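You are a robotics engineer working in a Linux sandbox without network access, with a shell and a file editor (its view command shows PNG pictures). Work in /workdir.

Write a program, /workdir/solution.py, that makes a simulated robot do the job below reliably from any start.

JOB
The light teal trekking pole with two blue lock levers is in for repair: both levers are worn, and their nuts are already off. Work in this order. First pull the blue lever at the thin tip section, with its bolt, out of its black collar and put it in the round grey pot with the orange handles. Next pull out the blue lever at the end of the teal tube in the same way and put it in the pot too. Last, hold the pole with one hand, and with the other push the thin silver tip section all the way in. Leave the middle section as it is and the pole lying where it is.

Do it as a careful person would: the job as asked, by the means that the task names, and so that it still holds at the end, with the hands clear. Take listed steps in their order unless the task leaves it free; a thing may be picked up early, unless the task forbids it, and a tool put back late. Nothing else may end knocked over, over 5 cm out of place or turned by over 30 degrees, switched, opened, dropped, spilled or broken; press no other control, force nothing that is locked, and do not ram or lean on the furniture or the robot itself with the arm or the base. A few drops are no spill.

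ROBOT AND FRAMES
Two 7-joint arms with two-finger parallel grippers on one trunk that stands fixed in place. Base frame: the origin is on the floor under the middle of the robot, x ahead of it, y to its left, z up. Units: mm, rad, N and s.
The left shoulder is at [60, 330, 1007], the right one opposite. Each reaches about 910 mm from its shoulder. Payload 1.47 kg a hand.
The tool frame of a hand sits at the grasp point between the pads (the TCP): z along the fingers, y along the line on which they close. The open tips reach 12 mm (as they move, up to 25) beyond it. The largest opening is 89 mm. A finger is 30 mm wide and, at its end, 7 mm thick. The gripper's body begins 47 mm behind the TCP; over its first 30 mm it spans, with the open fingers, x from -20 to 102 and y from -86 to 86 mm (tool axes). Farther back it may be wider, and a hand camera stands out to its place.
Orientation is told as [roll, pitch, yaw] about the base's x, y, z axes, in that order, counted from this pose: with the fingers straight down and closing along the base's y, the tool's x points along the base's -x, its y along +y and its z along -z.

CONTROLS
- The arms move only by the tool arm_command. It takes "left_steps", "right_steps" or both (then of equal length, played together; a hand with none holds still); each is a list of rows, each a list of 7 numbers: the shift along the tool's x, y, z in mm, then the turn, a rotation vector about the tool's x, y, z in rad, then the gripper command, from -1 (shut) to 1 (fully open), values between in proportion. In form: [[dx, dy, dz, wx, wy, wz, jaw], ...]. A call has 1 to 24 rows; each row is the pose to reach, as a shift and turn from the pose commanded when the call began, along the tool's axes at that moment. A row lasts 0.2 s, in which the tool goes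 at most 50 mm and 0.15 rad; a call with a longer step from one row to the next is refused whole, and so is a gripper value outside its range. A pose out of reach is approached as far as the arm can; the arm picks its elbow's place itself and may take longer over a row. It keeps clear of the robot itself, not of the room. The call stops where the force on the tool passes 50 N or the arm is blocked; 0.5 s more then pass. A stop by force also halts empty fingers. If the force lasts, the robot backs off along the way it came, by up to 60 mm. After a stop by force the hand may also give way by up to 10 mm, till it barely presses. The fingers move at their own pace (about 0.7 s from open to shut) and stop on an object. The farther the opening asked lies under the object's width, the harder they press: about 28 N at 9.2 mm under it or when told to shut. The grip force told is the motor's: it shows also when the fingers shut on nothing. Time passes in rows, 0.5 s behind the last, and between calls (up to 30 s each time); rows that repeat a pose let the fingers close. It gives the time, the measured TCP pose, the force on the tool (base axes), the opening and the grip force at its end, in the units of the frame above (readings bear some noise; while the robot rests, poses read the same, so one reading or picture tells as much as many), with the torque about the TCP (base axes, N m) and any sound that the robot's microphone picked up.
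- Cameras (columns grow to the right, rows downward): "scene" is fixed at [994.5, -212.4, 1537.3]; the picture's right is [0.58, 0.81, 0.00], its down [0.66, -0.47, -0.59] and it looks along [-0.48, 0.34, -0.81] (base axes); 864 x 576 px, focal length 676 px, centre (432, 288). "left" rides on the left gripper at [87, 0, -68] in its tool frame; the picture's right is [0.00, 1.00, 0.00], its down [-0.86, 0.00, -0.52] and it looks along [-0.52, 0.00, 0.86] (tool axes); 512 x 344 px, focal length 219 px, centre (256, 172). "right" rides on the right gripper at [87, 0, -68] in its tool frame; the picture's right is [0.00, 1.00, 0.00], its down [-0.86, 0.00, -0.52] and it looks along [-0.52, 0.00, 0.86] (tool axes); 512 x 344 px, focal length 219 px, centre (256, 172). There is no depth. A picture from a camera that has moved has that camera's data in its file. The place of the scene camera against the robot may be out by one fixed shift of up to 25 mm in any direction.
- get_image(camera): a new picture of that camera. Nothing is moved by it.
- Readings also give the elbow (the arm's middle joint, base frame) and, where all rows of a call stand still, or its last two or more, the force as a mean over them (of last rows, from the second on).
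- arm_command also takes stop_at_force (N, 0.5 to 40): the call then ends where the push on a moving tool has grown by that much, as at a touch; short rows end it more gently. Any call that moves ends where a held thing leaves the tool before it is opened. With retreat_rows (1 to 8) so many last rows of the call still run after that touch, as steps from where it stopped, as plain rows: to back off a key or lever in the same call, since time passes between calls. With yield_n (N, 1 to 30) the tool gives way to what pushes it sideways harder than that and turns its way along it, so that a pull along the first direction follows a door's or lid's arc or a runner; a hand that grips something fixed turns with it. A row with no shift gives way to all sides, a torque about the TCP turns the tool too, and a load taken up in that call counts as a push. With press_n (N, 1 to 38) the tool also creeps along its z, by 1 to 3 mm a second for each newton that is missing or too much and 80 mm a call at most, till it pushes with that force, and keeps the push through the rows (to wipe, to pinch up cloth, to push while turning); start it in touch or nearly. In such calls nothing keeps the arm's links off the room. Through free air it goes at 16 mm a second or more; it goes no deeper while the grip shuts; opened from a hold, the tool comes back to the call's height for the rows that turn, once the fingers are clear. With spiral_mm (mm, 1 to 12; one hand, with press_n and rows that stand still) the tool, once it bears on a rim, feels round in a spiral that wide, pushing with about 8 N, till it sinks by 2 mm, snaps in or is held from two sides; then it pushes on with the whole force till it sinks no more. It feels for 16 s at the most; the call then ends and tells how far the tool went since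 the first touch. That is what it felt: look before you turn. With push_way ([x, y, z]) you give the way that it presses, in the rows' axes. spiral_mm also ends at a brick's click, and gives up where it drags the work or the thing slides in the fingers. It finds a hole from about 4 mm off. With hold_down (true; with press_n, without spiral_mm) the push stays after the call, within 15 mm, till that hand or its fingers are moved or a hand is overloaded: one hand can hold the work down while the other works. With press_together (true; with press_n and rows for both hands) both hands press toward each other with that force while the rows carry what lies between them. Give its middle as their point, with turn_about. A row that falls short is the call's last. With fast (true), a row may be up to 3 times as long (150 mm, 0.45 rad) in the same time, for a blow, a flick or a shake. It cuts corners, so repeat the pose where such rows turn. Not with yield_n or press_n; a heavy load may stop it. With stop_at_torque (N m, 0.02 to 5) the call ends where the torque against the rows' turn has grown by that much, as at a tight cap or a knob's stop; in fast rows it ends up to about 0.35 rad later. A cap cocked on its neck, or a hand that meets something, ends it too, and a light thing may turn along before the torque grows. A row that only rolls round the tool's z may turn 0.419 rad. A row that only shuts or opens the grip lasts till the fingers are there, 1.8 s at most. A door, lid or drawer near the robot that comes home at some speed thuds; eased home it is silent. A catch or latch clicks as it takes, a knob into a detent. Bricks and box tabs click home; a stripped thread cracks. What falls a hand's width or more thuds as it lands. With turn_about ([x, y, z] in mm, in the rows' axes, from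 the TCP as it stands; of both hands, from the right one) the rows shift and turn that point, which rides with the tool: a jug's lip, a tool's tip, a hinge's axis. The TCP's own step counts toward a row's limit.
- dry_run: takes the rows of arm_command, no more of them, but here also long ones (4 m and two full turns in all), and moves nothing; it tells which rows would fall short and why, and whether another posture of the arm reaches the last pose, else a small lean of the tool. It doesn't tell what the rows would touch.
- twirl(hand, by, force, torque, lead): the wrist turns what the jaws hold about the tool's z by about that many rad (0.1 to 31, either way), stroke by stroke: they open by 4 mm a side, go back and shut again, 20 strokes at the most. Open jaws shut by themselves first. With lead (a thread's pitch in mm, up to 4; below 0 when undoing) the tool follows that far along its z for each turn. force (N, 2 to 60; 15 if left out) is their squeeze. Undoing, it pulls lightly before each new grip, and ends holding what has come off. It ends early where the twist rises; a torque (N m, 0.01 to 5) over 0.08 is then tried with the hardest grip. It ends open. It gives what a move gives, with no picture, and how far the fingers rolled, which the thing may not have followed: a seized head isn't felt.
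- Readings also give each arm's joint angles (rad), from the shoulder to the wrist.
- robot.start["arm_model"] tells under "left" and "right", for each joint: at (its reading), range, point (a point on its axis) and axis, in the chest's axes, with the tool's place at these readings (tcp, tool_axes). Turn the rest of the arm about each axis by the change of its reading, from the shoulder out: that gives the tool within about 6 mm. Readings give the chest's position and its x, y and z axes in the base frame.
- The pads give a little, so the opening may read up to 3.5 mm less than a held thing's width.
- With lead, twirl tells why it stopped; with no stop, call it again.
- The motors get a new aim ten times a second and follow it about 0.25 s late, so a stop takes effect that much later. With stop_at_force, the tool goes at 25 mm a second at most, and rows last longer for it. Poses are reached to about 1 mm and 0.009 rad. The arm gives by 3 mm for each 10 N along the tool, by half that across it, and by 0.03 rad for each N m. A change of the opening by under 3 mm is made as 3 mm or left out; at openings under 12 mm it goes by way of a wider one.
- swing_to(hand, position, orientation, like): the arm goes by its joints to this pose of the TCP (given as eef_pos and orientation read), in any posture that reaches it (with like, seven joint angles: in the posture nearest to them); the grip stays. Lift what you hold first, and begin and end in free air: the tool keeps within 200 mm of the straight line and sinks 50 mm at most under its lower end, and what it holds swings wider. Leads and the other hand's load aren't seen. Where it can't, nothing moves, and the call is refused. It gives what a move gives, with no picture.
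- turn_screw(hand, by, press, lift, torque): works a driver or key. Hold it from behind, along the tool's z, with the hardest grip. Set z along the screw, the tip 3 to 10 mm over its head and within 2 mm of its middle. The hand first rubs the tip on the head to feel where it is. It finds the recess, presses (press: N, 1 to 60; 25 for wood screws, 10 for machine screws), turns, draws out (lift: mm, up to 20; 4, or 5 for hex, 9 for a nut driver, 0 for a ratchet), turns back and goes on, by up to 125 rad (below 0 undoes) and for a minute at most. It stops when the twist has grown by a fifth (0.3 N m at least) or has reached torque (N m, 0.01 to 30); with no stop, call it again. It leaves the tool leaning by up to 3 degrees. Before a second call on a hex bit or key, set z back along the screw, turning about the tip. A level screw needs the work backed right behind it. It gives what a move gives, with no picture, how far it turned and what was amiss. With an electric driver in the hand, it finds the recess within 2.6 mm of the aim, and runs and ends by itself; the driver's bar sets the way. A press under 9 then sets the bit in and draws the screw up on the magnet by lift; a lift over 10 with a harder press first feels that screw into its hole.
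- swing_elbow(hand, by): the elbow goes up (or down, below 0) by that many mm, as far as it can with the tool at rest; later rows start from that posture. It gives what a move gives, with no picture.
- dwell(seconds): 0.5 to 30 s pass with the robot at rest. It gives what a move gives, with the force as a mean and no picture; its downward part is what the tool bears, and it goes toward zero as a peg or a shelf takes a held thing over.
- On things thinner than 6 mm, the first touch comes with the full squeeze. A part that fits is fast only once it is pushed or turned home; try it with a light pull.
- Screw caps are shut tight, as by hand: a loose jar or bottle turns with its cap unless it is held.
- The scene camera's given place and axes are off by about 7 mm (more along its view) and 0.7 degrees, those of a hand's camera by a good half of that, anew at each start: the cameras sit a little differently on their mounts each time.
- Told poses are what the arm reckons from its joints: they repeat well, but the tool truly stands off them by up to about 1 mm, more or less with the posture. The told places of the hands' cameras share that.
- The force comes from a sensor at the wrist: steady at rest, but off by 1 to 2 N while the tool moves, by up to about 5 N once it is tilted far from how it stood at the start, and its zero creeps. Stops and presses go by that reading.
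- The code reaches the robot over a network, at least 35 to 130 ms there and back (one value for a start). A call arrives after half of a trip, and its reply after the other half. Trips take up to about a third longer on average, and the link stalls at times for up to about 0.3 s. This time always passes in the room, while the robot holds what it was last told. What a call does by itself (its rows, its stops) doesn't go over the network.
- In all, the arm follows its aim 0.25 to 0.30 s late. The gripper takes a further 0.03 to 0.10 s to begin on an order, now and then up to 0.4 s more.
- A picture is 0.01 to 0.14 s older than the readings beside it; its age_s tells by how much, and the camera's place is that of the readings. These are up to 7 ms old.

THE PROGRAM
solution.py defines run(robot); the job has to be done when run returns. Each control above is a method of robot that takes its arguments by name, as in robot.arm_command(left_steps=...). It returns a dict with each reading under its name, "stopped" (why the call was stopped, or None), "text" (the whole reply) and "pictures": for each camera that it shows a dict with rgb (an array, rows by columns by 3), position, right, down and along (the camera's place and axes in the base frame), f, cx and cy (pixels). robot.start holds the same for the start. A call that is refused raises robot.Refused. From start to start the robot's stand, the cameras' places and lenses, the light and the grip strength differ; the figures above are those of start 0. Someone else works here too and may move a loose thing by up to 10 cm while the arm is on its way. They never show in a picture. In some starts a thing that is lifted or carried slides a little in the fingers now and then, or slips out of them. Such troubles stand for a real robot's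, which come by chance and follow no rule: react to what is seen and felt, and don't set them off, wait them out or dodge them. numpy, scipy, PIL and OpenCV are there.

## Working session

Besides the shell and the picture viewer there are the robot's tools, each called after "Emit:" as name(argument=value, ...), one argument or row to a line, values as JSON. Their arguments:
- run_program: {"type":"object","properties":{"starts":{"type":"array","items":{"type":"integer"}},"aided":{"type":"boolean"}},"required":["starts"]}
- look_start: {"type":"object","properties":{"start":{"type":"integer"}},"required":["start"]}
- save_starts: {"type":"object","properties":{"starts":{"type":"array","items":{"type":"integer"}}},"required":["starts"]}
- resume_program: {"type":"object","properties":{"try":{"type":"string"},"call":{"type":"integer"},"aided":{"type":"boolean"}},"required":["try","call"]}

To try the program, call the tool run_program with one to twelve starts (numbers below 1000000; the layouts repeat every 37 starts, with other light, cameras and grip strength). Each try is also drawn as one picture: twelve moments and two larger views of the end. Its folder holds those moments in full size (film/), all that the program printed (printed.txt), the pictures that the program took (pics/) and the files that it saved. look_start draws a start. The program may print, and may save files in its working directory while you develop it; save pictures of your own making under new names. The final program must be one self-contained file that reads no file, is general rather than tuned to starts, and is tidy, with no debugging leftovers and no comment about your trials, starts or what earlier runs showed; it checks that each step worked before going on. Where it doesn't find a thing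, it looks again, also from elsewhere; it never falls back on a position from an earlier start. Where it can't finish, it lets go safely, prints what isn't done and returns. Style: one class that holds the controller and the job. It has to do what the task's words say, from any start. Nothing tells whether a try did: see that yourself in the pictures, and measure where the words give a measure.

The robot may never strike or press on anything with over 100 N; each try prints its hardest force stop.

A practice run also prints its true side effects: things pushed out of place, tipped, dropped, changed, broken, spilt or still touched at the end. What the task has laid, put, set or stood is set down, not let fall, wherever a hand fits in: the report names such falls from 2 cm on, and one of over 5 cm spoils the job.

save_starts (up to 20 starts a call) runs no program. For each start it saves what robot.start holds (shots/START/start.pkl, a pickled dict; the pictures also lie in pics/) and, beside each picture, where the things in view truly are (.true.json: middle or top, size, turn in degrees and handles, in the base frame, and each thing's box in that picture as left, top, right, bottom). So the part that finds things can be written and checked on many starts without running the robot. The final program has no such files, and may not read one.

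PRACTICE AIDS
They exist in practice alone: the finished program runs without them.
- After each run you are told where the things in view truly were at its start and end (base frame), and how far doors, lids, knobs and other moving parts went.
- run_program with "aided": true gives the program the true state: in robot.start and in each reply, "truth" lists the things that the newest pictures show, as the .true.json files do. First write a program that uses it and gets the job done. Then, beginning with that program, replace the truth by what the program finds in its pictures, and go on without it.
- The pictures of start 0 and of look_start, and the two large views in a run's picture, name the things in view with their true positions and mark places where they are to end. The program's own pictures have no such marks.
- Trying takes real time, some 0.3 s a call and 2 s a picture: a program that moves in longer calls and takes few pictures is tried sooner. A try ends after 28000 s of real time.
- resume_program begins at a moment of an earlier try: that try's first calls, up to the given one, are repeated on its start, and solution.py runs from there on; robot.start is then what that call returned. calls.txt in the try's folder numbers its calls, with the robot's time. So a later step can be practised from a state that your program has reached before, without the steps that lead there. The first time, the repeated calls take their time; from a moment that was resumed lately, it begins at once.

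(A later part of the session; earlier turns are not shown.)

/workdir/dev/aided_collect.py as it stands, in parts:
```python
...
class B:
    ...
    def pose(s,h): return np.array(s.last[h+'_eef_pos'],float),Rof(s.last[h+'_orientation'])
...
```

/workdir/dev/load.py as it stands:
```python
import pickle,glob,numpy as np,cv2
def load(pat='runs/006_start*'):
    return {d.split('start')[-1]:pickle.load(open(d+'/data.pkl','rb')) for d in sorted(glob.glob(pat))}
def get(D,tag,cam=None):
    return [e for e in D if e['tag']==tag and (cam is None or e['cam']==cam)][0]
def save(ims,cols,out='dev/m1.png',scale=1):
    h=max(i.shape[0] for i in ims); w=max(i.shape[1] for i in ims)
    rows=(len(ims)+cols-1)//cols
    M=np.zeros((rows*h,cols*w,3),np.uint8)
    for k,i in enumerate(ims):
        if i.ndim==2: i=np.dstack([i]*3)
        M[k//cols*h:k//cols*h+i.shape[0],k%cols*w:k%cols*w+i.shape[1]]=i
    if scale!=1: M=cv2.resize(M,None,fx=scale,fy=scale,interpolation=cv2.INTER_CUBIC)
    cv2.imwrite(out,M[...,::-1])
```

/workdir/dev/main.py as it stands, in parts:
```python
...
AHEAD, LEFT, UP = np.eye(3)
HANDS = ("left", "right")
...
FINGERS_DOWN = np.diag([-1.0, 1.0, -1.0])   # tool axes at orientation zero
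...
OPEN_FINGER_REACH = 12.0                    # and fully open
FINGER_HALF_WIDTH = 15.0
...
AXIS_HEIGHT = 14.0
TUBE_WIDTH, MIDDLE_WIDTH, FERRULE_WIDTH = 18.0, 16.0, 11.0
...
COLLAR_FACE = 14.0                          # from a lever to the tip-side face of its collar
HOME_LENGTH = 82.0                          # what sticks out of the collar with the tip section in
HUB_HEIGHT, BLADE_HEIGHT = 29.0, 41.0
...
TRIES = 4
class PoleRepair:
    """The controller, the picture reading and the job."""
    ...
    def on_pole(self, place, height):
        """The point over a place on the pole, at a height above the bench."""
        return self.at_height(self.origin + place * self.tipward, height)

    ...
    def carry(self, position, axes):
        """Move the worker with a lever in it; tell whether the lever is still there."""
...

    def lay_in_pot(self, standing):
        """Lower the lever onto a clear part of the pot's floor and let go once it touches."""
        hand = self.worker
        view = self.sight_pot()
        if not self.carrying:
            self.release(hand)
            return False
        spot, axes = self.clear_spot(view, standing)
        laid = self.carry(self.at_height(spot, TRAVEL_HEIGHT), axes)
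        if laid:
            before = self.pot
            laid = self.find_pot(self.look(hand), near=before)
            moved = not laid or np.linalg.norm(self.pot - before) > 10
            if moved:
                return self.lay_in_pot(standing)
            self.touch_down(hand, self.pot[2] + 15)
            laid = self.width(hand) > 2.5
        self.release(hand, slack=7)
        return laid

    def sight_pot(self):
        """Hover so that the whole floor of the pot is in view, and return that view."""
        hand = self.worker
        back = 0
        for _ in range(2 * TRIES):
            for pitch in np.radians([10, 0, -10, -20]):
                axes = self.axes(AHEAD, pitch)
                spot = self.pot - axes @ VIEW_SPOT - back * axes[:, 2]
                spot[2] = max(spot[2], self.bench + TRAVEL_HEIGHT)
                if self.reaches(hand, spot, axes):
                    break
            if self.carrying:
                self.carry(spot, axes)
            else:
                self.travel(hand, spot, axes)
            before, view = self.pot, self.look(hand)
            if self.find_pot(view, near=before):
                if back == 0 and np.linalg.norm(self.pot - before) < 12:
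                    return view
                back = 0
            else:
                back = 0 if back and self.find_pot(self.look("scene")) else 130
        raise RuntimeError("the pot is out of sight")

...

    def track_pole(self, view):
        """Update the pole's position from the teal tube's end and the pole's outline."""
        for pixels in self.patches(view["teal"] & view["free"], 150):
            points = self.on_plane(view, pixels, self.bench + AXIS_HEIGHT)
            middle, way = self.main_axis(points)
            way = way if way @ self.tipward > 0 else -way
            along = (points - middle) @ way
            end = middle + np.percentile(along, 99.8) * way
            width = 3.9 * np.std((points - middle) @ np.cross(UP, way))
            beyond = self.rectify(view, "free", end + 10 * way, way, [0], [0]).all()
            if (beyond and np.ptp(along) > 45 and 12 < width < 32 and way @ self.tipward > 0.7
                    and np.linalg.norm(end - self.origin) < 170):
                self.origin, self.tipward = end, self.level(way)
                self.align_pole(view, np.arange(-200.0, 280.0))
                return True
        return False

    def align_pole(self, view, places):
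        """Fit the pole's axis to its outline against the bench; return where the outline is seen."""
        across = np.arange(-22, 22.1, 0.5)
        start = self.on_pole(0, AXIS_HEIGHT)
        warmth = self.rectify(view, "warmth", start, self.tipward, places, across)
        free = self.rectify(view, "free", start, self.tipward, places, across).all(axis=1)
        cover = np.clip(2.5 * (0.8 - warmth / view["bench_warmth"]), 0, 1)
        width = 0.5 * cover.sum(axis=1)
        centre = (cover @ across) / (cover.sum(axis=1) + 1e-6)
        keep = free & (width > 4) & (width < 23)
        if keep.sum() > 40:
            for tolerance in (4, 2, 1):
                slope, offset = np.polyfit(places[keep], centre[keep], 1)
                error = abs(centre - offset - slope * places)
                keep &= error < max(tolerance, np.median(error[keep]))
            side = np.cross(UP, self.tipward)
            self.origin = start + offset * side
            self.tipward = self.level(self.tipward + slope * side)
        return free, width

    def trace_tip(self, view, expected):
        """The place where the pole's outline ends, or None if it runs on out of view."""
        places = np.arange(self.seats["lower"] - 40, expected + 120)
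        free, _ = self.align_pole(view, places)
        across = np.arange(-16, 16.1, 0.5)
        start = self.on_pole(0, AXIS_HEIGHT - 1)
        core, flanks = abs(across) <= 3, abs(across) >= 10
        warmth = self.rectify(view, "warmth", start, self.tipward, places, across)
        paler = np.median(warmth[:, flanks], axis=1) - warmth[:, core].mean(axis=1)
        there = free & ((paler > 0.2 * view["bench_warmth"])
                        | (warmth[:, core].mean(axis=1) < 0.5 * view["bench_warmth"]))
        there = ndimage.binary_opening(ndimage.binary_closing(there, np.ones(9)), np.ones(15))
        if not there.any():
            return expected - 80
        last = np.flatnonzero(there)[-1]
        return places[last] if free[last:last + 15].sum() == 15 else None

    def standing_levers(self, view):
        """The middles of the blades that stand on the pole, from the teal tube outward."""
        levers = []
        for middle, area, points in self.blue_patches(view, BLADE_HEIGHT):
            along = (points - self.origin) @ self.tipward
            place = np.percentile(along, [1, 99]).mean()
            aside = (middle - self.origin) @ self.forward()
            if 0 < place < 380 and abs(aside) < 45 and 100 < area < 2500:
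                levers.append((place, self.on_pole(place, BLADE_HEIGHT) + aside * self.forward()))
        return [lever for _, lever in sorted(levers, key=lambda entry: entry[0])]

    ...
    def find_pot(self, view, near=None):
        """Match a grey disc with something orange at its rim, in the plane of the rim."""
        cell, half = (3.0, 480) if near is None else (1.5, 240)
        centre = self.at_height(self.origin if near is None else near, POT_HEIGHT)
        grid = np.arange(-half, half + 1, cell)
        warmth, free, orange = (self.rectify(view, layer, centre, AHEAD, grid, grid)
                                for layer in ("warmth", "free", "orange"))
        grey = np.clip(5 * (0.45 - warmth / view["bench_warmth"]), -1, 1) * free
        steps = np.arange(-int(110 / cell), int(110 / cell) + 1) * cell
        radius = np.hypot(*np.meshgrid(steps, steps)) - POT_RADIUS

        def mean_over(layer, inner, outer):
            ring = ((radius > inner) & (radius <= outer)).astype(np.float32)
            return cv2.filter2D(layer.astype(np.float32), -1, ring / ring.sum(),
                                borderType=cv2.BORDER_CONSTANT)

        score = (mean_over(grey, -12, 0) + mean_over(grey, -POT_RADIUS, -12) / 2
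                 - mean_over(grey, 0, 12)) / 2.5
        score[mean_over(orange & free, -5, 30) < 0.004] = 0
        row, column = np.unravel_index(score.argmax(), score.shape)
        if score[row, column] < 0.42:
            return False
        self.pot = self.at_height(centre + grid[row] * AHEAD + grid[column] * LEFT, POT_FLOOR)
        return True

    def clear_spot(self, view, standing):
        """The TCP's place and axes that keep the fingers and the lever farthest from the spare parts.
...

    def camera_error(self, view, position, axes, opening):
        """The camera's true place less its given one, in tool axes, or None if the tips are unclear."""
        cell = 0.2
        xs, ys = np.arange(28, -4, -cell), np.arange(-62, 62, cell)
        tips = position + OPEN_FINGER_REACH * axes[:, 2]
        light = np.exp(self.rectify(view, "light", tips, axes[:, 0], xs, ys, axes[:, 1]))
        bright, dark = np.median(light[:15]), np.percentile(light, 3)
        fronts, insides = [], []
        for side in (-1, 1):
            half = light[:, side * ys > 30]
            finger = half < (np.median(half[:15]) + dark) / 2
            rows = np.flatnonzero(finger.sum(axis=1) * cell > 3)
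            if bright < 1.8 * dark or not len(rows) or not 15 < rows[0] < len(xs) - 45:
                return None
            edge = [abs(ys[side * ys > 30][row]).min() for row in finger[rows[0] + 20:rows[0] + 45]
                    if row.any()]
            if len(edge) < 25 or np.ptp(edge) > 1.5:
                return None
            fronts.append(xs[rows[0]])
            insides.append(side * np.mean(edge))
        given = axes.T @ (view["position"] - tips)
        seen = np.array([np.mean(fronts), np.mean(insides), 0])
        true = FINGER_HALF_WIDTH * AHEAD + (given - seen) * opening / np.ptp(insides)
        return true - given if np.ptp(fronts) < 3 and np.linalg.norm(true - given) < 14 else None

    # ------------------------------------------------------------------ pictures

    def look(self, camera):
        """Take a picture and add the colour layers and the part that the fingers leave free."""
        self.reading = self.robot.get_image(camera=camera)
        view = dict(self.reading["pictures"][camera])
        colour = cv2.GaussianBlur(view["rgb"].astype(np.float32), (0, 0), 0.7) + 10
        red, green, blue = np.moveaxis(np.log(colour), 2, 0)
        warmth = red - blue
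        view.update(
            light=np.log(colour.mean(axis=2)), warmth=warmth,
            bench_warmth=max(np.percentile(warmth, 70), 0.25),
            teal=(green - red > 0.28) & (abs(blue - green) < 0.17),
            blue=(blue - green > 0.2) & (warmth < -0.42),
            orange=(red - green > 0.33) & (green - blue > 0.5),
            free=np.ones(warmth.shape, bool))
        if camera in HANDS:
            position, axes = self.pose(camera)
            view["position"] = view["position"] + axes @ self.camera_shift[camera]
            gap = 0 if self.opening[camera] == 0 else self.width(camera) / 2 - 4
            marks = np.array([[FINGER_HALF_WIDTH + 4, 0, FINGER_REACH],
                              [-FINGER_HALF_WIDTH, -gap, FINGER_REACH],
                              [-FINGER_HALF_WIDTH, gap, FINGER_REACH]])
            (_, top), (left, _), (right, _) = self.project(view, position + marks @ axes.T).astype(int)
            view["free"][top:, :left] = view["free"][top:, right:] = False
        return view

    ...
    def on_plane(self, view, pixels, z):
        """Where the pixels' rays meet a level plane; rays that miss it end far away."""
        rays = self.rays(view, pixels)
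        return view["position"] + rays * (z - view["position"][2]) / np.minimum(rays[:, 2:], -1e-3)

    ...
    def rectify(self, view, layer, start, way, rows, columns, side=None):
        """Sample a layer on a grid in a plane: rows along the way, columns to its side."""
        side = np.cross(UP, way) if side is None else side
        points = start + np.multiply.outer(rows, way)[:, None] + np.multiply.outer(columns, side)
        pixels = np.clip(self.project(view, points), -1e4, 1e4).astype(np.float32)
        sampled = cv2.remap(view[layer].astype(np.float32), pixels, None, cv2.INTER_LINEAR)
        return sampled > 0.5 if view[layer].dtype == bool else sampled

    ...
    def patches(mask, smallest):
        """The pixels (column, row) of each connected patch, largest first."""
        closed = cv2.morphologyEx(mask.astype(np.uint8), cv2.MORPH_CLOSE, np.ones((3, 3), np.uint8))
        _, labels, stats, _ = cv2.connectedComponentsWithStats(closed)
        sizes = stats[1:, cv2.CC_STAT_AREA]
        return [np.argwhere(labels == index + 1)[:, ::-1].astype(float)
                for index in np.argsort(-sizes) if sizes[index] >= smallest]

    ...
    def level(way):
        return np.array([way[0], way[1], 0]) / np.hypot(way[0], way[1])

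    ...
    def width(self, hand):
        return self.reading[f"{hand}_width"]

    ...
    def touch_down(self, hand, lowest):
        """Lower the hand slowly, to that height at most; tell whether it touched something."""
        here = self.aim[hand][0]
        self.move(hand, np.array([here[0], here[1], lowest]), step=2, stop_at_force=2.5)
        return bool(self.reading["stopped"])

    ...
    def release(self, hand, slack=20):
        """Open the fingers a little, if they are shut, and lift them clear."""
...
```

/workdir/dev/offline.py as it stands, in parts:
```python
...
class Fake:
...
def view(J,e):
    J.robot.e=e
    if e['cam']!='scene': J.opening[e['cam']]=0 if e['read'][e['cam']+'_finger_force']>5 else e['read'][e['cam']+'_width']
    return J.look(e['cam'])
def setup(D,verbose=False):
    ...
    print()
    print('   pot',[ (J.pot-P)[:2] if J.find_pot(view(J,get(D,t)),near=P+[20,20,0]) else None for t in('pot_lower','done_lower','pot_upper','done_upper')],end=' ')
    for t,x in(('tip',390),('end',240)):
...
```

View /workdir/start0/pics/000_scene.png

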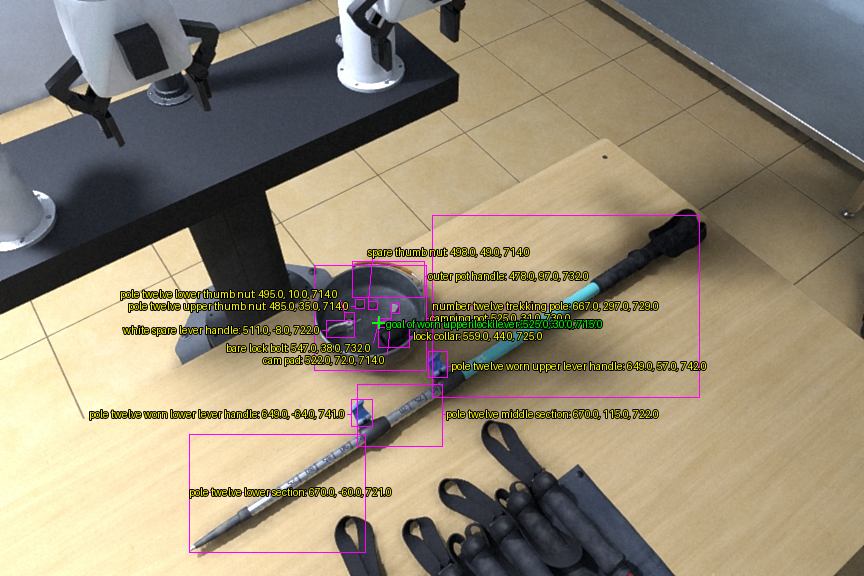

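```bash
cd /workdir && cat dev/aided_collect.py | head -150; cat > dev/t_cal.py <<'EOF'
import sys; sys.path.insert(0,'dev')
from offline import *
ims=[]
for s,D in load().items():
    J=PoleRepair(Fake())
    for h in HANDS:
        v=view(J,get(D,'cal89',h))
        position,axes=J.pose(h)
        cell=0.2
        xs, ys = np.arange(28, -4, -cell), np.arange(-62, 62, cell)
        tips = position + OPEN_FINGER_REACH * axes[:, 2]
        light = np.exp(J.rectify(v, "light", tips, axes[:, 0], xs, ys, axes[:, 1]))
        ims.append(np.clip(light,0,255).astype(np.uint8))
        print(s,h,J.camera_error(v,position,axes,J.width(h)))
save(ims,2)
EOF
python3 dev/t_cal.py
```

```text
import numpy as np, cv2, json, pickle
from scipy.spatial.transform import Rotation as Rot
np.set_printoptions(precision=2,suppress=True,linewidth=200)
R0=np.diag([-1.,1.,-1.])
def Rof(rpy): return Rot.from_euler('xyz',rpy).as_matrix()@R0
def Rx(a): return Rot.from_euler('x',a).as_matrix()
def Ry(a): return Rot.from_euler('y',a).as_matrix()
def Rz(a): return Rot.from_euler('z',a).as_matrix()
def J(w): return w/89*2-1
STD=('time_s','left_','right_','chest','left joints','right joints')
class B:
    def __init__(s,robot):
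        s.r=robot; s.last=robot.start; s.cmd={}; s.jaw={}
        s.truth={}
        s.note(robot.start)
        for h in('left','right'):
            s.cmd[h]=s.pose(h); s.jaw[h]=1.0 if s.last[h+'_width']>85 else (-1 if s.last[h+'_finger_force']>5 else s.last[h+'_width']/89*2-1)
    def note(s,r):
        for t in r.get('truth',[]) or []:
            s.truth[t['name']]=t
        ex=[l for l in r['text'].split('\n') if not l.startswith(STD)]
        if ex: print('   #',' | '.join(ex)[:600])
    def pose(s,h): return np.array(s.last[h+'_eef_pos'],float),Rof(s.last[h+'_orientation'])
    def rows(s,h,p,R,jaw,n):
        p0,Ra=s.cmd[h]
        d=Ra.T@(p-p0); w=Rot.from_matrix(Ra.T@R).as_rotvec()
        return [[*(d*(i+1)/n),*(w*(i+1)/n),jaw] for i in range(n)]
    def show(s,h,p=''):
        r=s.last
        print(h,'to',p,'->',r[h+'_eef_pos'],r[h+'_orientation'],'F',r[h+'_ft_force'],'T',r[h+'_torque'],'w',r[h+'_width'],r[h+'_finger_force'],'stop',r['stopped'])
    def go(s,h,p=None,R=None,jaw=None,step=40,hold=0,show=True,**kw):
        p=s.cmd[h][0] if p is None else np.array(p,float); R=s.cmd[h][1] if R is None else R
        jaw=s.jaw[h] if jaw is None else jaw
        while True:
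            p0,Ra=s.cmd[h]
            w=Rot.from_matrix(Ra.T@R).as_rotvec()
            n=max(1,int(np.ceil(max(np.linalg.norm(p-p0)/step,np.linalg.norm(w)/0.13))))
            m=min(n,24-hold)
            pp=p0+(p-p0)*m/n; RR=Ra@Rot.from_rotvec(w*m/n).as_matrix()
            rows=s.rows(h,pp,RR,jaw,m); rows+=[rows[-1]]*(hold if m==n else 0)
            r=s.r.arm_command(**{h+'_steps':[[float(x) for x in q] for q in rows]},**kw)
            s.last=r; s.jaw[h]=jaw; s.note(r)
            pm,Rm=s.pose(h)
            off=np.linalg.norm(pm-pp)>12 or Rot.from_matrix(Rm.T@RR).magnitude()>0.08
            s.cmd[h]=s.pose(h) if r['stopped'] or off else (pp,RR)
            if r['stopped'] or m==n or off: break
        if show: s.show(h,p)
        return r
    def pic(s,c):
        r=s.r.get_image(camera=c); s.note(r); return r['pictures'][c]
    def tr(s,*names):
        for n in names:
            for k,t in s.truth.items():
                if n in k: print('   T',k,{a:b for a,b in t.items() if a not in('name','box','moves','shut_open')})
D=np.radians
def run(robot):
    import sys
    out=sys.stdout; sys.stdout=open('log.txt','w')
    b=B(robot); T=b.truth; data=[]
    def pic(c,tag):
        p=b.pic(c); data.append(dict(tag=tag,cam=c,pic=p,truth=json.loads(json.dumps(T)),read={k:v for k,v in b.last.items() if k not in('pictures','truth')}))
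        pickle.dump(data,open('data.pkl','wb'))
        print('PIC',tag,b.last['time_s'],T['camping pot']['centre'],T['number twelve trekking pole']['centre'],T['number twelve trekking pole']['yaw'])
    def lev(w):
        k='pole twelve worn %s lever handle'%w
        if k in T: return np.array(T[k]['pivot'])
        return np.array(T['pole twelve worn %s lever handle'%('lower' if w=='upper' else 'upper')]['pivot'])+[0,121 if w=='upper' else -121,0]
    b.go('left',[490,170,1000],Ry(-D(12))@R0,hold=1); b.go('right',[490,-170,1000],Ry(-D(12))@R0,hold=1)
    pic('left','survey'); pic('right','survey'); pic('scene','survey')
    RL=Rx(-D(30))@Rz(np.pi/2)@R0
    UL=lev('upper')
    hold=np.array([UL[0]+17,UL[1]+175,740])
    b.go('left',hold+[0,0,110],RL,hold=2); pic('left','cal89')
    b.go('left',jaw=J(50),hold=3); pic('left','cal50')
    RR=Ry(-D(15))@R0
    b.go('right',lev('lower')+[-110,-140,110],Ry(D(5))@R0,hold=2); pic('right','cal89')
    b.go('right',jaw=J(50),hold=3); pic('right','cal50')
    UL=lev('upper')
    hold=np.array([UL[0]+17,UL[1]+175,740])
    b.go('left',hold+[0,0,30],hold=2); pic('left','tube')
    r=b.go('left',hold-[0,0,15],stop_at_force=3,step=2)
    z=r['left_eef_pos'][2]
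    b.go('left',[hold[0],hold[1],z+2.5],hold=1)
    b.go('left',jaw=-1,hold=3)
    for w,off in(('lower',[12,-36]),('upper',[-8,-5])):
        L=lev(w)
        b.go('right',L+[-10,0,80],RR,jaw=J(45),hold=2); pic('right','hover_'+w)
        L=lev(w)
        b.go('right',L+[-10,0,27],step=15,hold=2); pic('right','at_'+w)
        b.go('right',jaw=-1,hold=3)
        b.go('right',L+[-10,0,57],step=3)
        b.go('right',L+[-10,0,80],hold=1); pic('right','out_'+w)
        P=np.array(T['camping pot']['centre']); P[2]=0
        RP=Ry(D(25))@R0
        b.go('right',P+[85,0,820],RP,hold=2); pic('right','pot_'+w)
        P=np.array(T['camping pot']['centre']); P[2]=0
        b.go('right',P+[*off,810],hold=1)
        b.go('right',P+[*off,775],hold=1)
        b.go('right',P+[*off,735],stop_at_force=2,step=2)
        b.go('right',jaw=J(28),hold=3)
        b.go('right',P+[*off,820],hold=1)
        b.go('right',P+[85,0,820],hold=1); pic('right','done_'+w); b.tr(w+' lock')
    b.go('left',jaw=J(50),hold=3)
    b.go('left',hold+[0,0,80])
    pic('left','released')
    tip=np.array(T['pole twelve lower section']['handles'][0])
    RT=Rx(D(30))@Rz(-np.pi/2)@R0
    b.go('right',tip+[0,-10,100],RT,jaw=J(40),hold=2); pic('right','tip')
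    mid=np.array([tip[0],tip[1]+277,0])
    RM=Ry(-D(8))@RL
    b.go('left',mid+[-4,0,820],RM,jaw=J(40),hold=2); pic('left','mid')
    tip=np.array(T['pole twelve lower section']['handles'][0]);mid=np.array([tip[0],tip[1]+277,0])
    b.go('left',mid+[-3,0,765],hold=2); pic('left','mid_low')
    r=b.go('left',mid+[-3,0,725],stop_at_force=3,step=2)
    b.go('left',mid+[-3,0,r['left_eef_pos'][2]+2.5],hold=1)
    b.go('left',jaw=-1,hold=3)
    g=tip+[0,-12,0]; g[2]=0
    b.go('right',g+[0,0,765],hold=2); pic('right','tip_low')
    r=b.go('right',g+[0,0,725],stop_at_force=3,step=2)
    g[2]=r['right_eef_pos'][2]+3
    b.go('right',g,hold=1)
    b.go('right',jaw=-1,hold=3)
    for y in (10,140,150,153,156,159,162):
        r=b.go('right',g+[0,y,0],step=8,hold=2); b.show('left')
        if r['right_ft_force'][1]<-14: break
    pic('right','pushed')
    b.go('right',jaw=J(40),hold=3); b.go('left',jaw=J(40),hold=3)
    b.go('right',b.cmd['right'][0]+[0,0,80]); b.go('left',b.cmd['left'][0]+[0,80,130])
    pic('right','end')
    sys.stdout.close(); sys.stdout=out
1 left [1.  1.  4.3]
1 right [-3.3 -2.2  6.2]
3 left [ 0.8 -0.7 -3.9]
3 right [-3.   4.7  4.9]
4 left [0.9 2.  8. ]
4 right [-0.1  0.2 -0.1]
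5 left [ 0.7 -0.5  1.4]
5 right None
7 left [ 3.3  0.5 -1.4]
7 right [-1.6  2.   8.7]
8 left [-0.9 -0.6  0.6]
8 right None
```

View /workdir/dev/m1.png

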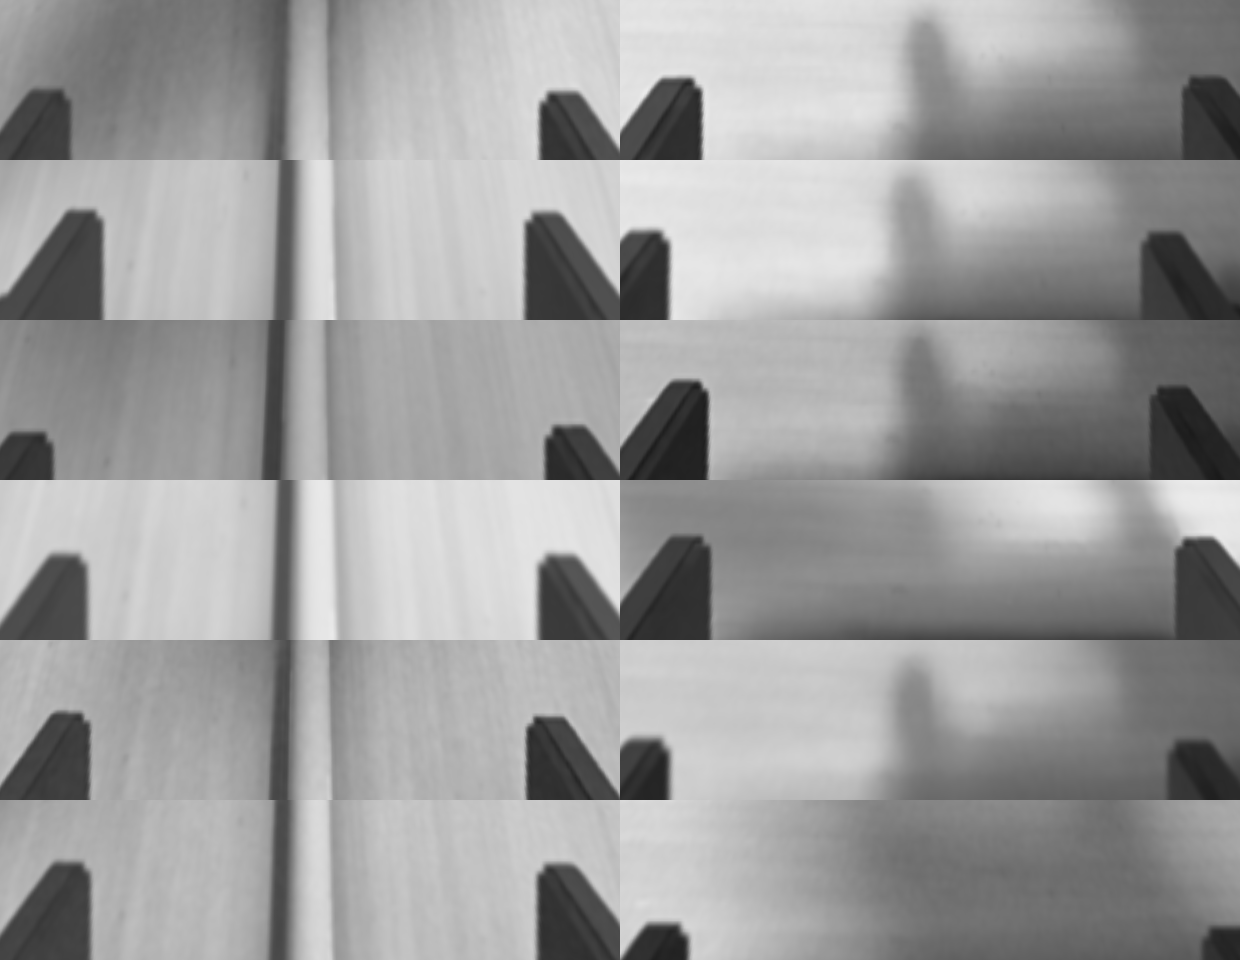

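```bash
cd /workdir && python3 - <<'EOF'
import re
s=open('dev/main.py').read()
def rep(a,b):
    global s
    assert s.count(a)==1,(s.count(a),a)
    s=s.replace(a,b)
i=s.index('    def camera_error'); j=s.index('    # ------------------------------------------------------------------ pictures')
s=s[:i]+'''    def camera_error(self, view, position, axes, opening):
        """The camera's true place less its given one, in tool axes, or None if the tips are unclear."""
        cell = 0.2
        xs, ys = np.arange(36, -16, -cell), np.arange(-68, 68, cell)
        tips = position + OPEN_FINGER_REACH * axes[:, 2]
        tan = self.rectify(view, "tan", tips, axes[:, 0], xs, ys, axes[:, 1])
        fronts, insides = [], []
        for side in (-1, 1):
            half, distance = tan[:, side * ys > 28], abs(ys[side * ys > 28])
            dark, bright = np.percentile(half[half > 0], [2, 55])
            labels, count = ndimage.label(half < dark + 0.4 * (bright - dark))
            if bright < 1.8 * dark or not count:
                return None
            finger = labels == 1 + np.bincount(labels.ravel())[1:].argmax()
            rows = np.flatnonzero(finger.sum(axis=1) * cell > 3)
            if len(rows) < 45 or rows[0] < 10:
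                return None
            edge = [distance[row].min() for row in finger[rows[20:45]]]
            if np.ptp(edge) > 1.5:
                return None
            fronts.append(xs[rows[0]])
            insides.append(side * np.mean(edge))
        given = axes.T @ (view["position"] - tips)
        seen = np.array([np.mean(fronts), np.mean(insides), 0])
        true = FINGER_HALF_WIDTH * AHEAD + (given - seen) * opening / np.ptp(insides)
        return true - given if np.ptp(fronts) < 3 and np.linalg.norm(true - given) < 22 else None

'''+s[j:]
rep('''            light=np.log(colour.mean(axis=2)), warmth=warmth,
''','''            light=np.log(colour.mean(axis=2)), warmth=warmth, tan=2 * colour[..., 0] - colour[..., 2],
''')
i=s.index('    def track_pole'); j=s.index('    def align_pole')
s=s[:i]+'''    def track_pole(self, view):
        """Update the pole's position from the teal tube's end and the pole's outline."""
        ways = Rotation.from_rotvec(np.outer(np.radians(np.arange(-40, 41)), UP)).apply(self.tipward)

        def outline(through, way):
            cover, free = self.cover(view, through, way, np.arange(-150, 220, 3.0), [-18, -4, 0, 4, 18])
            return (cover[:, 1:4].mean(axis=1) - cover[:, ::4].min(axis=1))[free[:, 2]].sum()

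        for pixels in self.patches(view["teal"] & view["free"], 150):
            points = self.on_plane(view, pixels, self.bench + AXIS_HEIGHT)
            middle = points.mean(axis=0)
            way = max(ways, key=lambda way: outline(middle, way))
            top = self.on_plane(view, pixels, self.bench + AXIS_HEIGHT + TUBE_WIDTH / 3)
            end = middle + np.percentile((top - middle) @ way, 99.5) * way
            width = 3.7 * np.std((points - middle) @ np.cross(UP, way))
            beyond = self.rectify(view, "free", end + 10 * way, way, [0], [0]).all()
            if (beyond and np.ptp(points @ way) > 25 and 12 < width < 32
                    and np.linalg.norm(end - self.origin) < 170):
                self.origin, self.tipward = end, self.level(way)
                self.align_pole(view, np.arange(-200.0, 280.0))
                return True
        return False

    def cover(self, view, start, way, places, across):
        """How surely something pale covers the bench on a grid, and which of its points are in view."""
        warmth, free = (self.rectify(view, layer, start, way, places, across) for layer in ("warmth", "free"))
        return np.clip(2.5 * (0.8 - warmth / view["bench_warmth"]), 0, 1), free

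'''+s[j:]
i=s.index('    def align_pole'); j=s.index('    def standing_levers')
s=s[:i]+'''    def align_pole(self, view, places):
        """Fit the pole's axis to its outline against the bench."""
        across = np.arange(-20, 20.1, 0.5)
        start = self.on_pole(0, AXIS_HEIGHT)
        cover, free = self.cover(view, start, self.tipward, places, across)
        width = 0.5 * cover.sum(axis=1)
        centre = (cover @ across) / (cover.sum(axis=1) + 1e-6)
        keep = free.all(axis=1) & (width > 4) & (width < 23)
        if keep.sum() > 40:
            for tolerance in (4, 2, 1):
                slope, offset = np.polyfit(places[keep], centre[keep], 1)
                error = abs(centre - offset - slope * places)
                keep &= error <= max(tolerance, np.median(error[keep]))
            side = np.cross(UP, self.tipward)
            self.origin = start + offset * side
            self.tipward = self.level(self.tipward + slope * side)

    def trace_tip(self, view, expected):
        """The place where the pole's outline ends, or None if it runs on out of view."""
        places = np.arange(self.seats["lower"] - 40, expected + 120)
        self.align_pole(view, places)
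        across = np.arange(-15, 15.1, 0.5)
        core, flanks = abs(across) <= 3, abs(across) >= 10
        warmth, light, free = (
            self.rectify(view, layer, self.on_pole(0, AXIS_HEIGHT - 1), self.tipward, places, across)
            for layer in ("warmth", "light", "free"))
        warmth /= view["bench_warmth"]
        paler, darker = (np.median(layer[:, flanks], axis=1) - layer[:, core].mean(axis=1)
                         for layer in (warmth, light))
        free = free.all(axis=1)
        there = free & ((paler > 0.2) | ((darker > 0.2) & (warmth[:, core].mean(axis=1) < 0.5)))
        there = ndimage.binary_opening(ndimage.binary_closing(there, np.ones(9)), np.ones(15))
        if not there.any():
            return expected - 80
        last = np.flatnonzero(there)[-1]
        return places[last] if free[last:last + 15].sum() == 15 else None

'''+s[j:]
rep('''        score[mean_over(orange & free, -5, 30) < 0.004] = 0
''','''        score -= (mean_over(orange & free, -5, 30) < 0.004) * (1 if near is None else 0.2)
''')
i=s.index('    def lay_in_pot'); j=s.index('    def sight_pot')
s=s[:i]+'''    def lay_in_pot(self, standing):
        """Lower the lever onto a clear part of the pot's floor and let go once it touches."""
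        hand = self.worker
        for _ in range(TRIES):
            view = self.sight_pot()
            if not self.carrying:
                break
            spot, axes = self.clear_spot(view, standing)
            if not self.carry(spot, axes):
                break
            before = self.pot
            if self.find_pot(self.look(hand), near=before) and np.linalg.norm(self.pot - before) < 10:
                self.touch_down(hand, self.pot[2] + 15)
                self.carrying = self.width(hand) > 2.5
                break
            self.pot = before
        else:
            raise RuntimeError("the pot does not stay under the hand")
        laid = self.carrying
        self.release(hand, slack=7)
        return laid

'''+s[j:]
open('dev/main.py','w').write(s)
EOF
python3 dev/t_cal.py; python3 dev/offline.py
```

```text
1 left [0.8 0.9 4.7]
1 right [-3.2 -2.2  6.6]
3 left [ 0.7 -0.7 -3.6]
3 right [-3.4  4.6  5.6]
4 left [0.9 2.  8.3]
4 right [-0.2  0.1  0.3]
5 left [ 0.5 -0.4  1.9]
5 right [-4.7 -2.4  4.1]
7 left [ 3.2  0.5 -1. ]
7 right [-1.7  2.   9.2]
8 left [-0.9 -0.6  1. ]
8 right [ 0.6 -2.5 11.2]
1
 survey True bench 722.5 [136.9  52.1   3.5] [   0.4 -100.     0. ] {'upper': 17, 'lower': 133} [array([-4.1,  7.1]), array([-7.1, -1.9]), array([ 13.9, -10.9])]
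 cal left [0.8 0.9 4.7] cal right [-3.2 -2.2  6.6]
   cal50 True [144.7  53.3] -3.9;   hover_lower True [145.7  47.9] -1.2 n 2 lever [-5.6 -0.6];   hover_upper True [145.5  51.8] -5.5 n 1 lever [-6.  -0.5];   released True [144.4  52.5] -6.2;   mid True [144.8  51.6] 0.2;
   pot [array([ 2. , -2.5]), array([ 2. , -2.5]), array([ 2. , -2.5]), array([ 2. , -2.5])] tip (240, array([ 0. , -8.9]), -3) end (90, array([-0.3, -7.9]), -2) 
3
 survey True bench 708.9 [141.9  51.6  -9.3] [  -0.9 -100.     0. ] {'upper': 21, 'lower': 143} [array([-2.1,  3.6]), array([ 3.9, -5.4]), array([-26.1,  12.6])]
 cal left [ 0.7 -0.7 -3.6] cal right [-3.4  4.6  5.6]
   cal50 True [144.3  52. ] -4.1;   hover_lower True [148.   49.2] -12.4 n 2 lever [-4.3 -1.9];   hover_upper True [146.2  51.3] -11.7 n 1 lever [-5.3 -2.2];   released True [143.8  52.3] -6.3;   mid True [144.1  51.1] -1.3;
   pot [array([ 2., -1.]), array([ 2., -1.]), array([ 0.5, -1. ]), array([ 2., -1.])] tip (237, array([-0.9, -9.3]), -5) end (88, array([-0.8, -9.3]), -7) 
4
 survey True bench 720.3 [138.3  49.5   4.9] [  -1.7 -100.     0. ] {'upper': 23, 'lower': 140} [array([-2.7, -1.5]), array([-2.7, -7.5]), array([-2.7, -7.5])]
 cal left [0.9 2.  8.3] cal right [-0.2  0.1  0.3]
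   cal50 True [146.4  52.8] 6.9;   hover_lower True [147.3  52.2] -15.1 n 2 lever [-5.8 -1.3];   hover_upper True [145.2  51.8] -14.8 n 1 lever [-5.7 -0.8];   released True [144.5  51.4] 6.0;   mid True [143.7  51.3] 9.8;
   pot [array([ 2., -1.]), array([ 2., -1.]), array([ 2., -1.]), array([ 2., -1.])] tip (236, array([-0.5, -9.5]), -8) end (86, array([-0.5, -8.5]), -17) 
5
 survey True bench 711.2 [136.5  55.2  -4.9] [  -1.1 -100.     0. ] {'upper': 26, 'lower': 144} [array([-4.5,  1.2]), array([-7.5, -1.8]), array([-4.5, 10.2])]
 cal left [ 0.5 -0.4  1.9] cal right [-4.7 -2.4  4.1]
   cal50 True [144.1  50. ] 1.1;   hover_lower True [144.4  45.9] -5.7 n 2 lever [-7.1 -0.8];   hover_upper True [144.1  51.9] -8.3 n 1 lever [-6.9 -0.8];   released True [144.5  50.8] 1.0;   mid True [144.2  50.5] 2.5;
   pot [None, array([ 2., -1.]), None, array([ 2., -1.])] tip (241, array([-0.5, -9.3]), -3) end (91, array([-0.2, -8.3]), -6) 
7
 survey True bench 717.5 [144.6  50.1  -2.9] [   1.5 -100.     0. ] {'upper': 18, 'lower': 134} [array([-2.4,  5.1]), array([-2.4, -6.9]), array([15.6, -0.9])]
 cal left [ 3.2  0.5 -1. ] cal right [-1.7  2.   9.2]
   cal50 True [143.1  54.2] -8.5;   hover_lower True [147.7  47.6] -13.3 n 2 lever [-5.2 -1.4];   hover_upper True [146.3  51.5] -11.7 n 1 lever [-5.3 -1.4];   released True [143.3  53.9] -12.2;   mid True [144.6  51.6] -11.0;
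   pot [None, array([ 2., -1.]), None, None] tip (239, array([-0.1, -7.7]), -4) end (90, array([-0.6, -8.7]), -4) 
8
 survey True bench 714.9 [136.5  56.5   6.2] [ -5.8 -99.8   0. ] {'upper': 24, 'lower': 138} [array([-1.5,  8.5]), array([4.5, 5.5]), array([-22.5, -12.5])]
 cal left [-0.9 -0.6  1. ] cal right [ 0.6 -2.5 11.2]
   cal50 True [144.4  51.6] -2.8;   hover_lower True [144.4  47.2] -6.7 n 2 lever [-7.4 -0. ];   hover_upper True [143.9  52.6] -6.5 n 1 lever [-6.1 -0.3];   released True [143.5  51.5] -1.9;   mid True [143.7  51.2] -1.0;
   pot [array([0.5, 0.5]), array([2. , 0.5]), array([0.5, 0.5]), array([2. , 0.5])] tip (240, array([-0.5, -7.2]), -1) end (90, array([-0.7, -7.2]), -2) 
```

```bash
cd /workdir && sed -i 's/^HOME_LENGTH = 82.0 /HOME_LENGTH = 89.0 /' dev/main.py && cat > dev/t_pot.py <<'EOF'
import sys; sys.path.insert(0,'dev')
from offline import *
import inspect, textwrap
src=textwrap.dedent(inspect.getsource(PoleRepair.find_pot)).replace("    if score[row, column] < 0.42:","    print('%.2f/%.3f'%(score[row,column],mean_over(orange & free, -5, 30)[row,column]),end=' '); self.dbg=grey\n    if score[row, column] < 0.42:")
ns=dict(vars(main)); exec(src,ns); PoleRepair.find_pot=ns['find_pot']
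ims=[]
for s,D in load().items():
    J,P=setup(D); print(s,end=': ')
    for t in('pot_lower','done_lower','pot_upper','done_upper'):
        v=view(J,get(D,t)); J.find_pot(v,near=P+[20,20,0])
        if t=='pot_lower': ims+= [v['rgb'],cv2.resize(((J.dbg[::-1,::-1]+1)*127).astype(np.uint8),(344,344))]
    print()
save(ims,4,scale=0.75)
EOF
python3 dev/t_pot.py
```

```text
0.91/0.095 1: 0.66/0.013 0.71/0.014 0.66/0.013 0.71/0.014 
0.73/0.039 3: 0.70/0.014 0.73/0.015 0.69/0.015 0.73/0.014 
0.84/0.099 4: 0.68/0.016 0.69/0.016 0.67/0.013 0.71/0.014 
0.82/0.083 5: 0.40/0.003 0.44/0.003 0.39/0.001 0.43/0.002 
0.92/0.099 7: 0.40/0.002 0.65/0.005 0.34/0.000 0.41/0.002 
0.73/0.034 8: 0.73/0.016 0.73/0.015 0.72/0.015 0.73/0.016 
```

View /workdir/dev/m1.png

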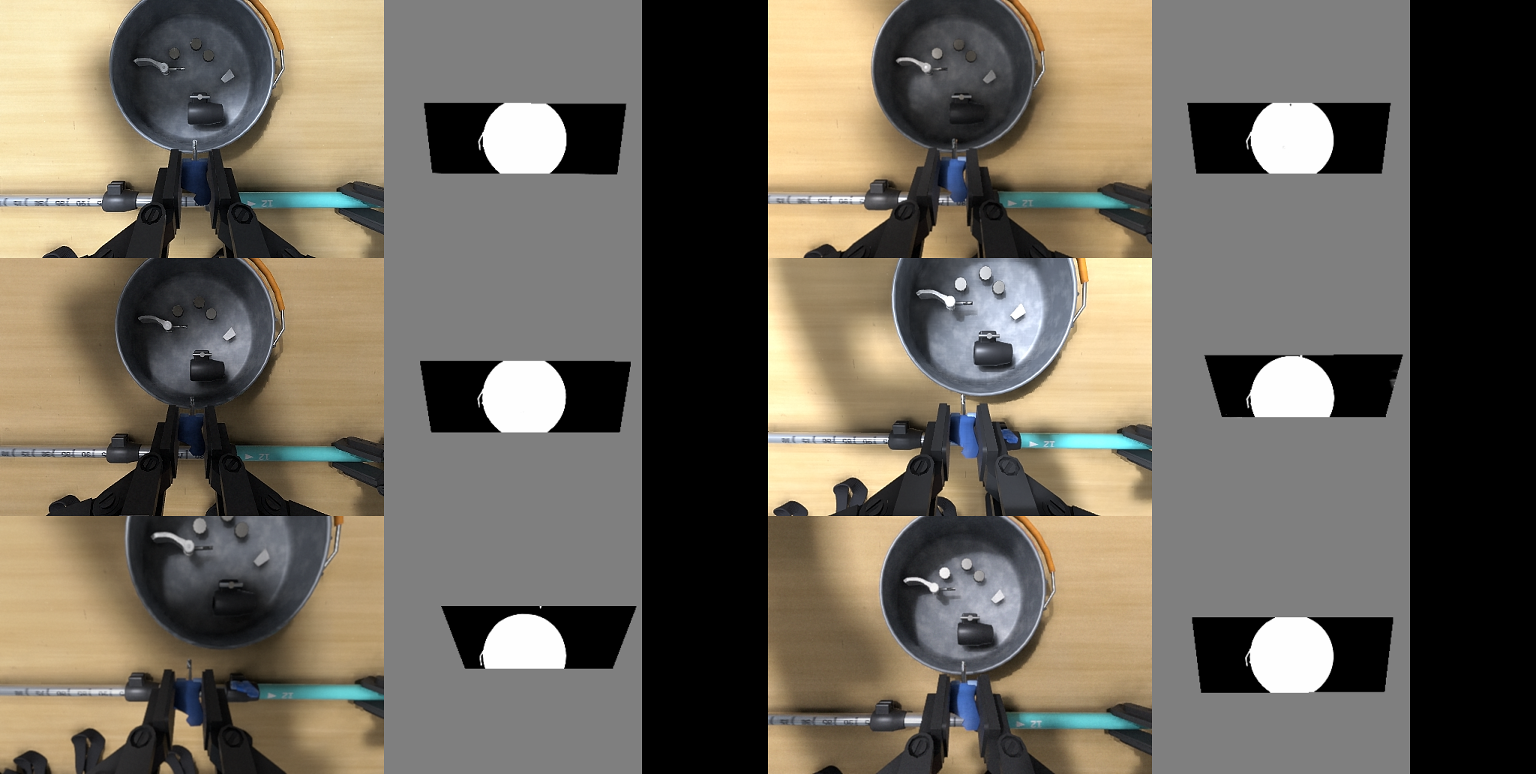

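```bash
cd /workdir && python3 - <<'EOF'
s=open('dev/main.py').read()
def rep(a,b):
    global s
    assert s.count(a)==1,(s.count(a),a)
    s=s.replace(a,b)
rep('''        score -= (mean_over(orange & free, -5, 30) < 0.004) * (1 if near is None else 0.2)
        row, column = np.unravel_index(score.argmax(), score.shape)
        if score[row, column] < 0.42:
''','''        if near is None:
            score[mean_over(orange & free, -5, 30) < 0.004] = 0
        row, column = np.unravel_index(score.argmax(), score.shape)
        if score[row, column] < max(0.22, 0.62 * mean_over(free, -12, 12)[row, column]):
''')
rep('''"""Match a grey disc with something orange at its rim, in the plane of the rim."""''',
'''"""Match a grey disc in the plane of the rim; from afar it must show orange handles too."""''')
open('dev/main.py','w').write(s)
EOF
cat > dev/wrap.py <<'EOF'


# ---- development logging
import functools, pickle, sys
np.set_printoptions(precision=1, suppress=True, linewidth=220)
LOG = []
DATA = []
HOOKS = {}
def _fmt(x):
    if isinstance(x, dict): return 'view'
    if isinstance(x, np.ndarray) and x.shape == (3, 3): return 'R' + str(np.degrees(Rotation.from_matrix(x @ FINGERS_DOWN).as_euler('xyz')).round())
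    if isinstance(x, (list, tuple)): return '(' + ','.join(_fmt(y) for y in x) + ')'
    if isinstance(x, (float, np.floating)): return '%.1f' % x
    return str(x)
def _wrap(name, depth=[0]):
    f = getattr(PoleRepair, name)
    @functools.wraps(f)
    def g(self, *a, **k):
        if 'pre_' + name in HOOKS: HOOKS['pre_' + name](self, *a, **k)
        i = len(LOG); LOG.append('  ' * depth[0] + name + _fmt(a) + (' '.join('%s=%s' % (q, _fmt(v)) for q, v in k.items())))
        depth[0] += 1
        try: r = f(self, *a, **k)
        finally: depth[0] -= 1
        LOG[i] += ' -> ' + _fmt(r)
        R = self.reading
        if name == 'move':
            h = a[0]; LOG[i] += ' | t%.0f at %s F%s w%.1f %s' % (R['time_s'], R[h + '_eef_pos'], R[h + '_ft_force'], R[h + '_width'], R['stopped'] or '')
            LOG[i] += ' '.join(l for l in R['text'].split('\n') if not l.startswith(('time_s', 'left_', 'right_', 'chest')))[:200]
        if name in ('track_pole', 'find_pole', 'trace_tip') and self.origin is not None: LOG[i] += ' | o%s dir%.0f bench %s seats %s' % (self.origin, self.tipward[0] * 1000, _fmt(self.bench), {q: round(v) for q, v in self.seats.items()})
        if name == 'find_pot': LOG[i] += ' | pot %s' % self.pot
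        if name == 'pot_has_gained_lever': LOG[i] += ' | area %.0f' % self.blue_in_pot
        if name == 'look':
            LOG[i] += ' #%d' % len(DATA)
            DATA.append(dict(cam=a[0], caller=sys._getframe(1).f_code.co_name, read=self.reading, state=pickle.loads(pickle.dumps({q: v for q, v in vars(self).items() if q not in ('robot', 'reading')}))))
        if 'post_' + name in HOOKS: HOOKS['post_' + name](self, r, *a, **k)
        return r
    setattr(PoleRepair, name, g)
for _n in ('survey remove_lever push_tip_in withdraw hold_pole sight_tip slide_to_stop sight_lever pull_lever lay_in_pot sight_pot pot_has_gained_lever '
           'find_stray_lever pick_up_lever find_pole track_pole trace_tip standing_levers stray_lever find_pot clear_spot camera_error look move grip_at release').split():
    if hasattr(PoleRepair, _n): _wrap(_n)
#HOOKS#
def run(robot):
    try: PoleRepair(robot).run()
    finally:
        open('log.txt', 'w').write('\n'.join(LOG) + '\n')
        pickle.dump(DATA, open('data.pkl', 'wb'))
EOF
cat > dev/mk.sh <<'EOF'
#!/bin/bash
# mk.sh [hookfile]: solution.py = main + logging wrapper ; mk.sh final: plain
cd /workdir
if [ "$1" = final ]; then cp dev/main.py solution.py; else
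python3 - "$1" <<'PY'
import sys
w=open('dev/wrap.py').read()
if sys.argv[1]: w=w.replace('#HOOKS#',open(sys.argv[1]).read())
open('solution.py','w').write(open('dev/main.py').read()+w)
PY
fi
python3 -m py_compile solution.py
EOF
chmod +x dev/mk.sh; dev/mk.sh; python3 dev/offline.py | grep pot
```

```text
   pot [array([ 2. , -2.5]), array([ 2. , -2.5]), array([ 2. , -2.5]), array([ 2. , -2.5])] tip (240, array([ 0. , -8.9]), -3) end (90, array([-0.3, -7.9]), -2) 
   pot [array([ 2., -1.]), array([ 2., -1.]), array([ 0.5, -1. ]), array([ 2., -1.])] tip (237, array([-0.9, -9.3]), -5) end (88, array([-0.8, -9.3]), -7) 
   pot [array([ 2., -1.]), array([ 2., -1.]), array([ 2., -1.]), array([ 2., -1.])] tip (236, array([-0.5, -9.5]), -8) end (86, array([-0.5, -8.5]), -17) 
   pot [array([ 2., -1.]), array([ 2., -1.]), array([2. , 0.5]), array([ 2., -1.])] tip (241, array([-0.5, -9.3]), -3) end (91, array([-0.2, -8.3]), -6) 
   pot [array([ 3.5, -1. ]), array([ 2., -1.]), array([ 2., -1.]), array([ 2., -1.])] tip (239, array([-0.1, -7.7]), -4) end (90, array([-0.6, -8.7]), -4) 
   pot [array([0.5, 0.5]), array([2. , 0.5]), array([0.5, 0.5]), array([2. , 0.5])] tip (240, array([-0.5, -7.2]), -1) end (90, array([-0.7, -7.2]), -2) 
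```

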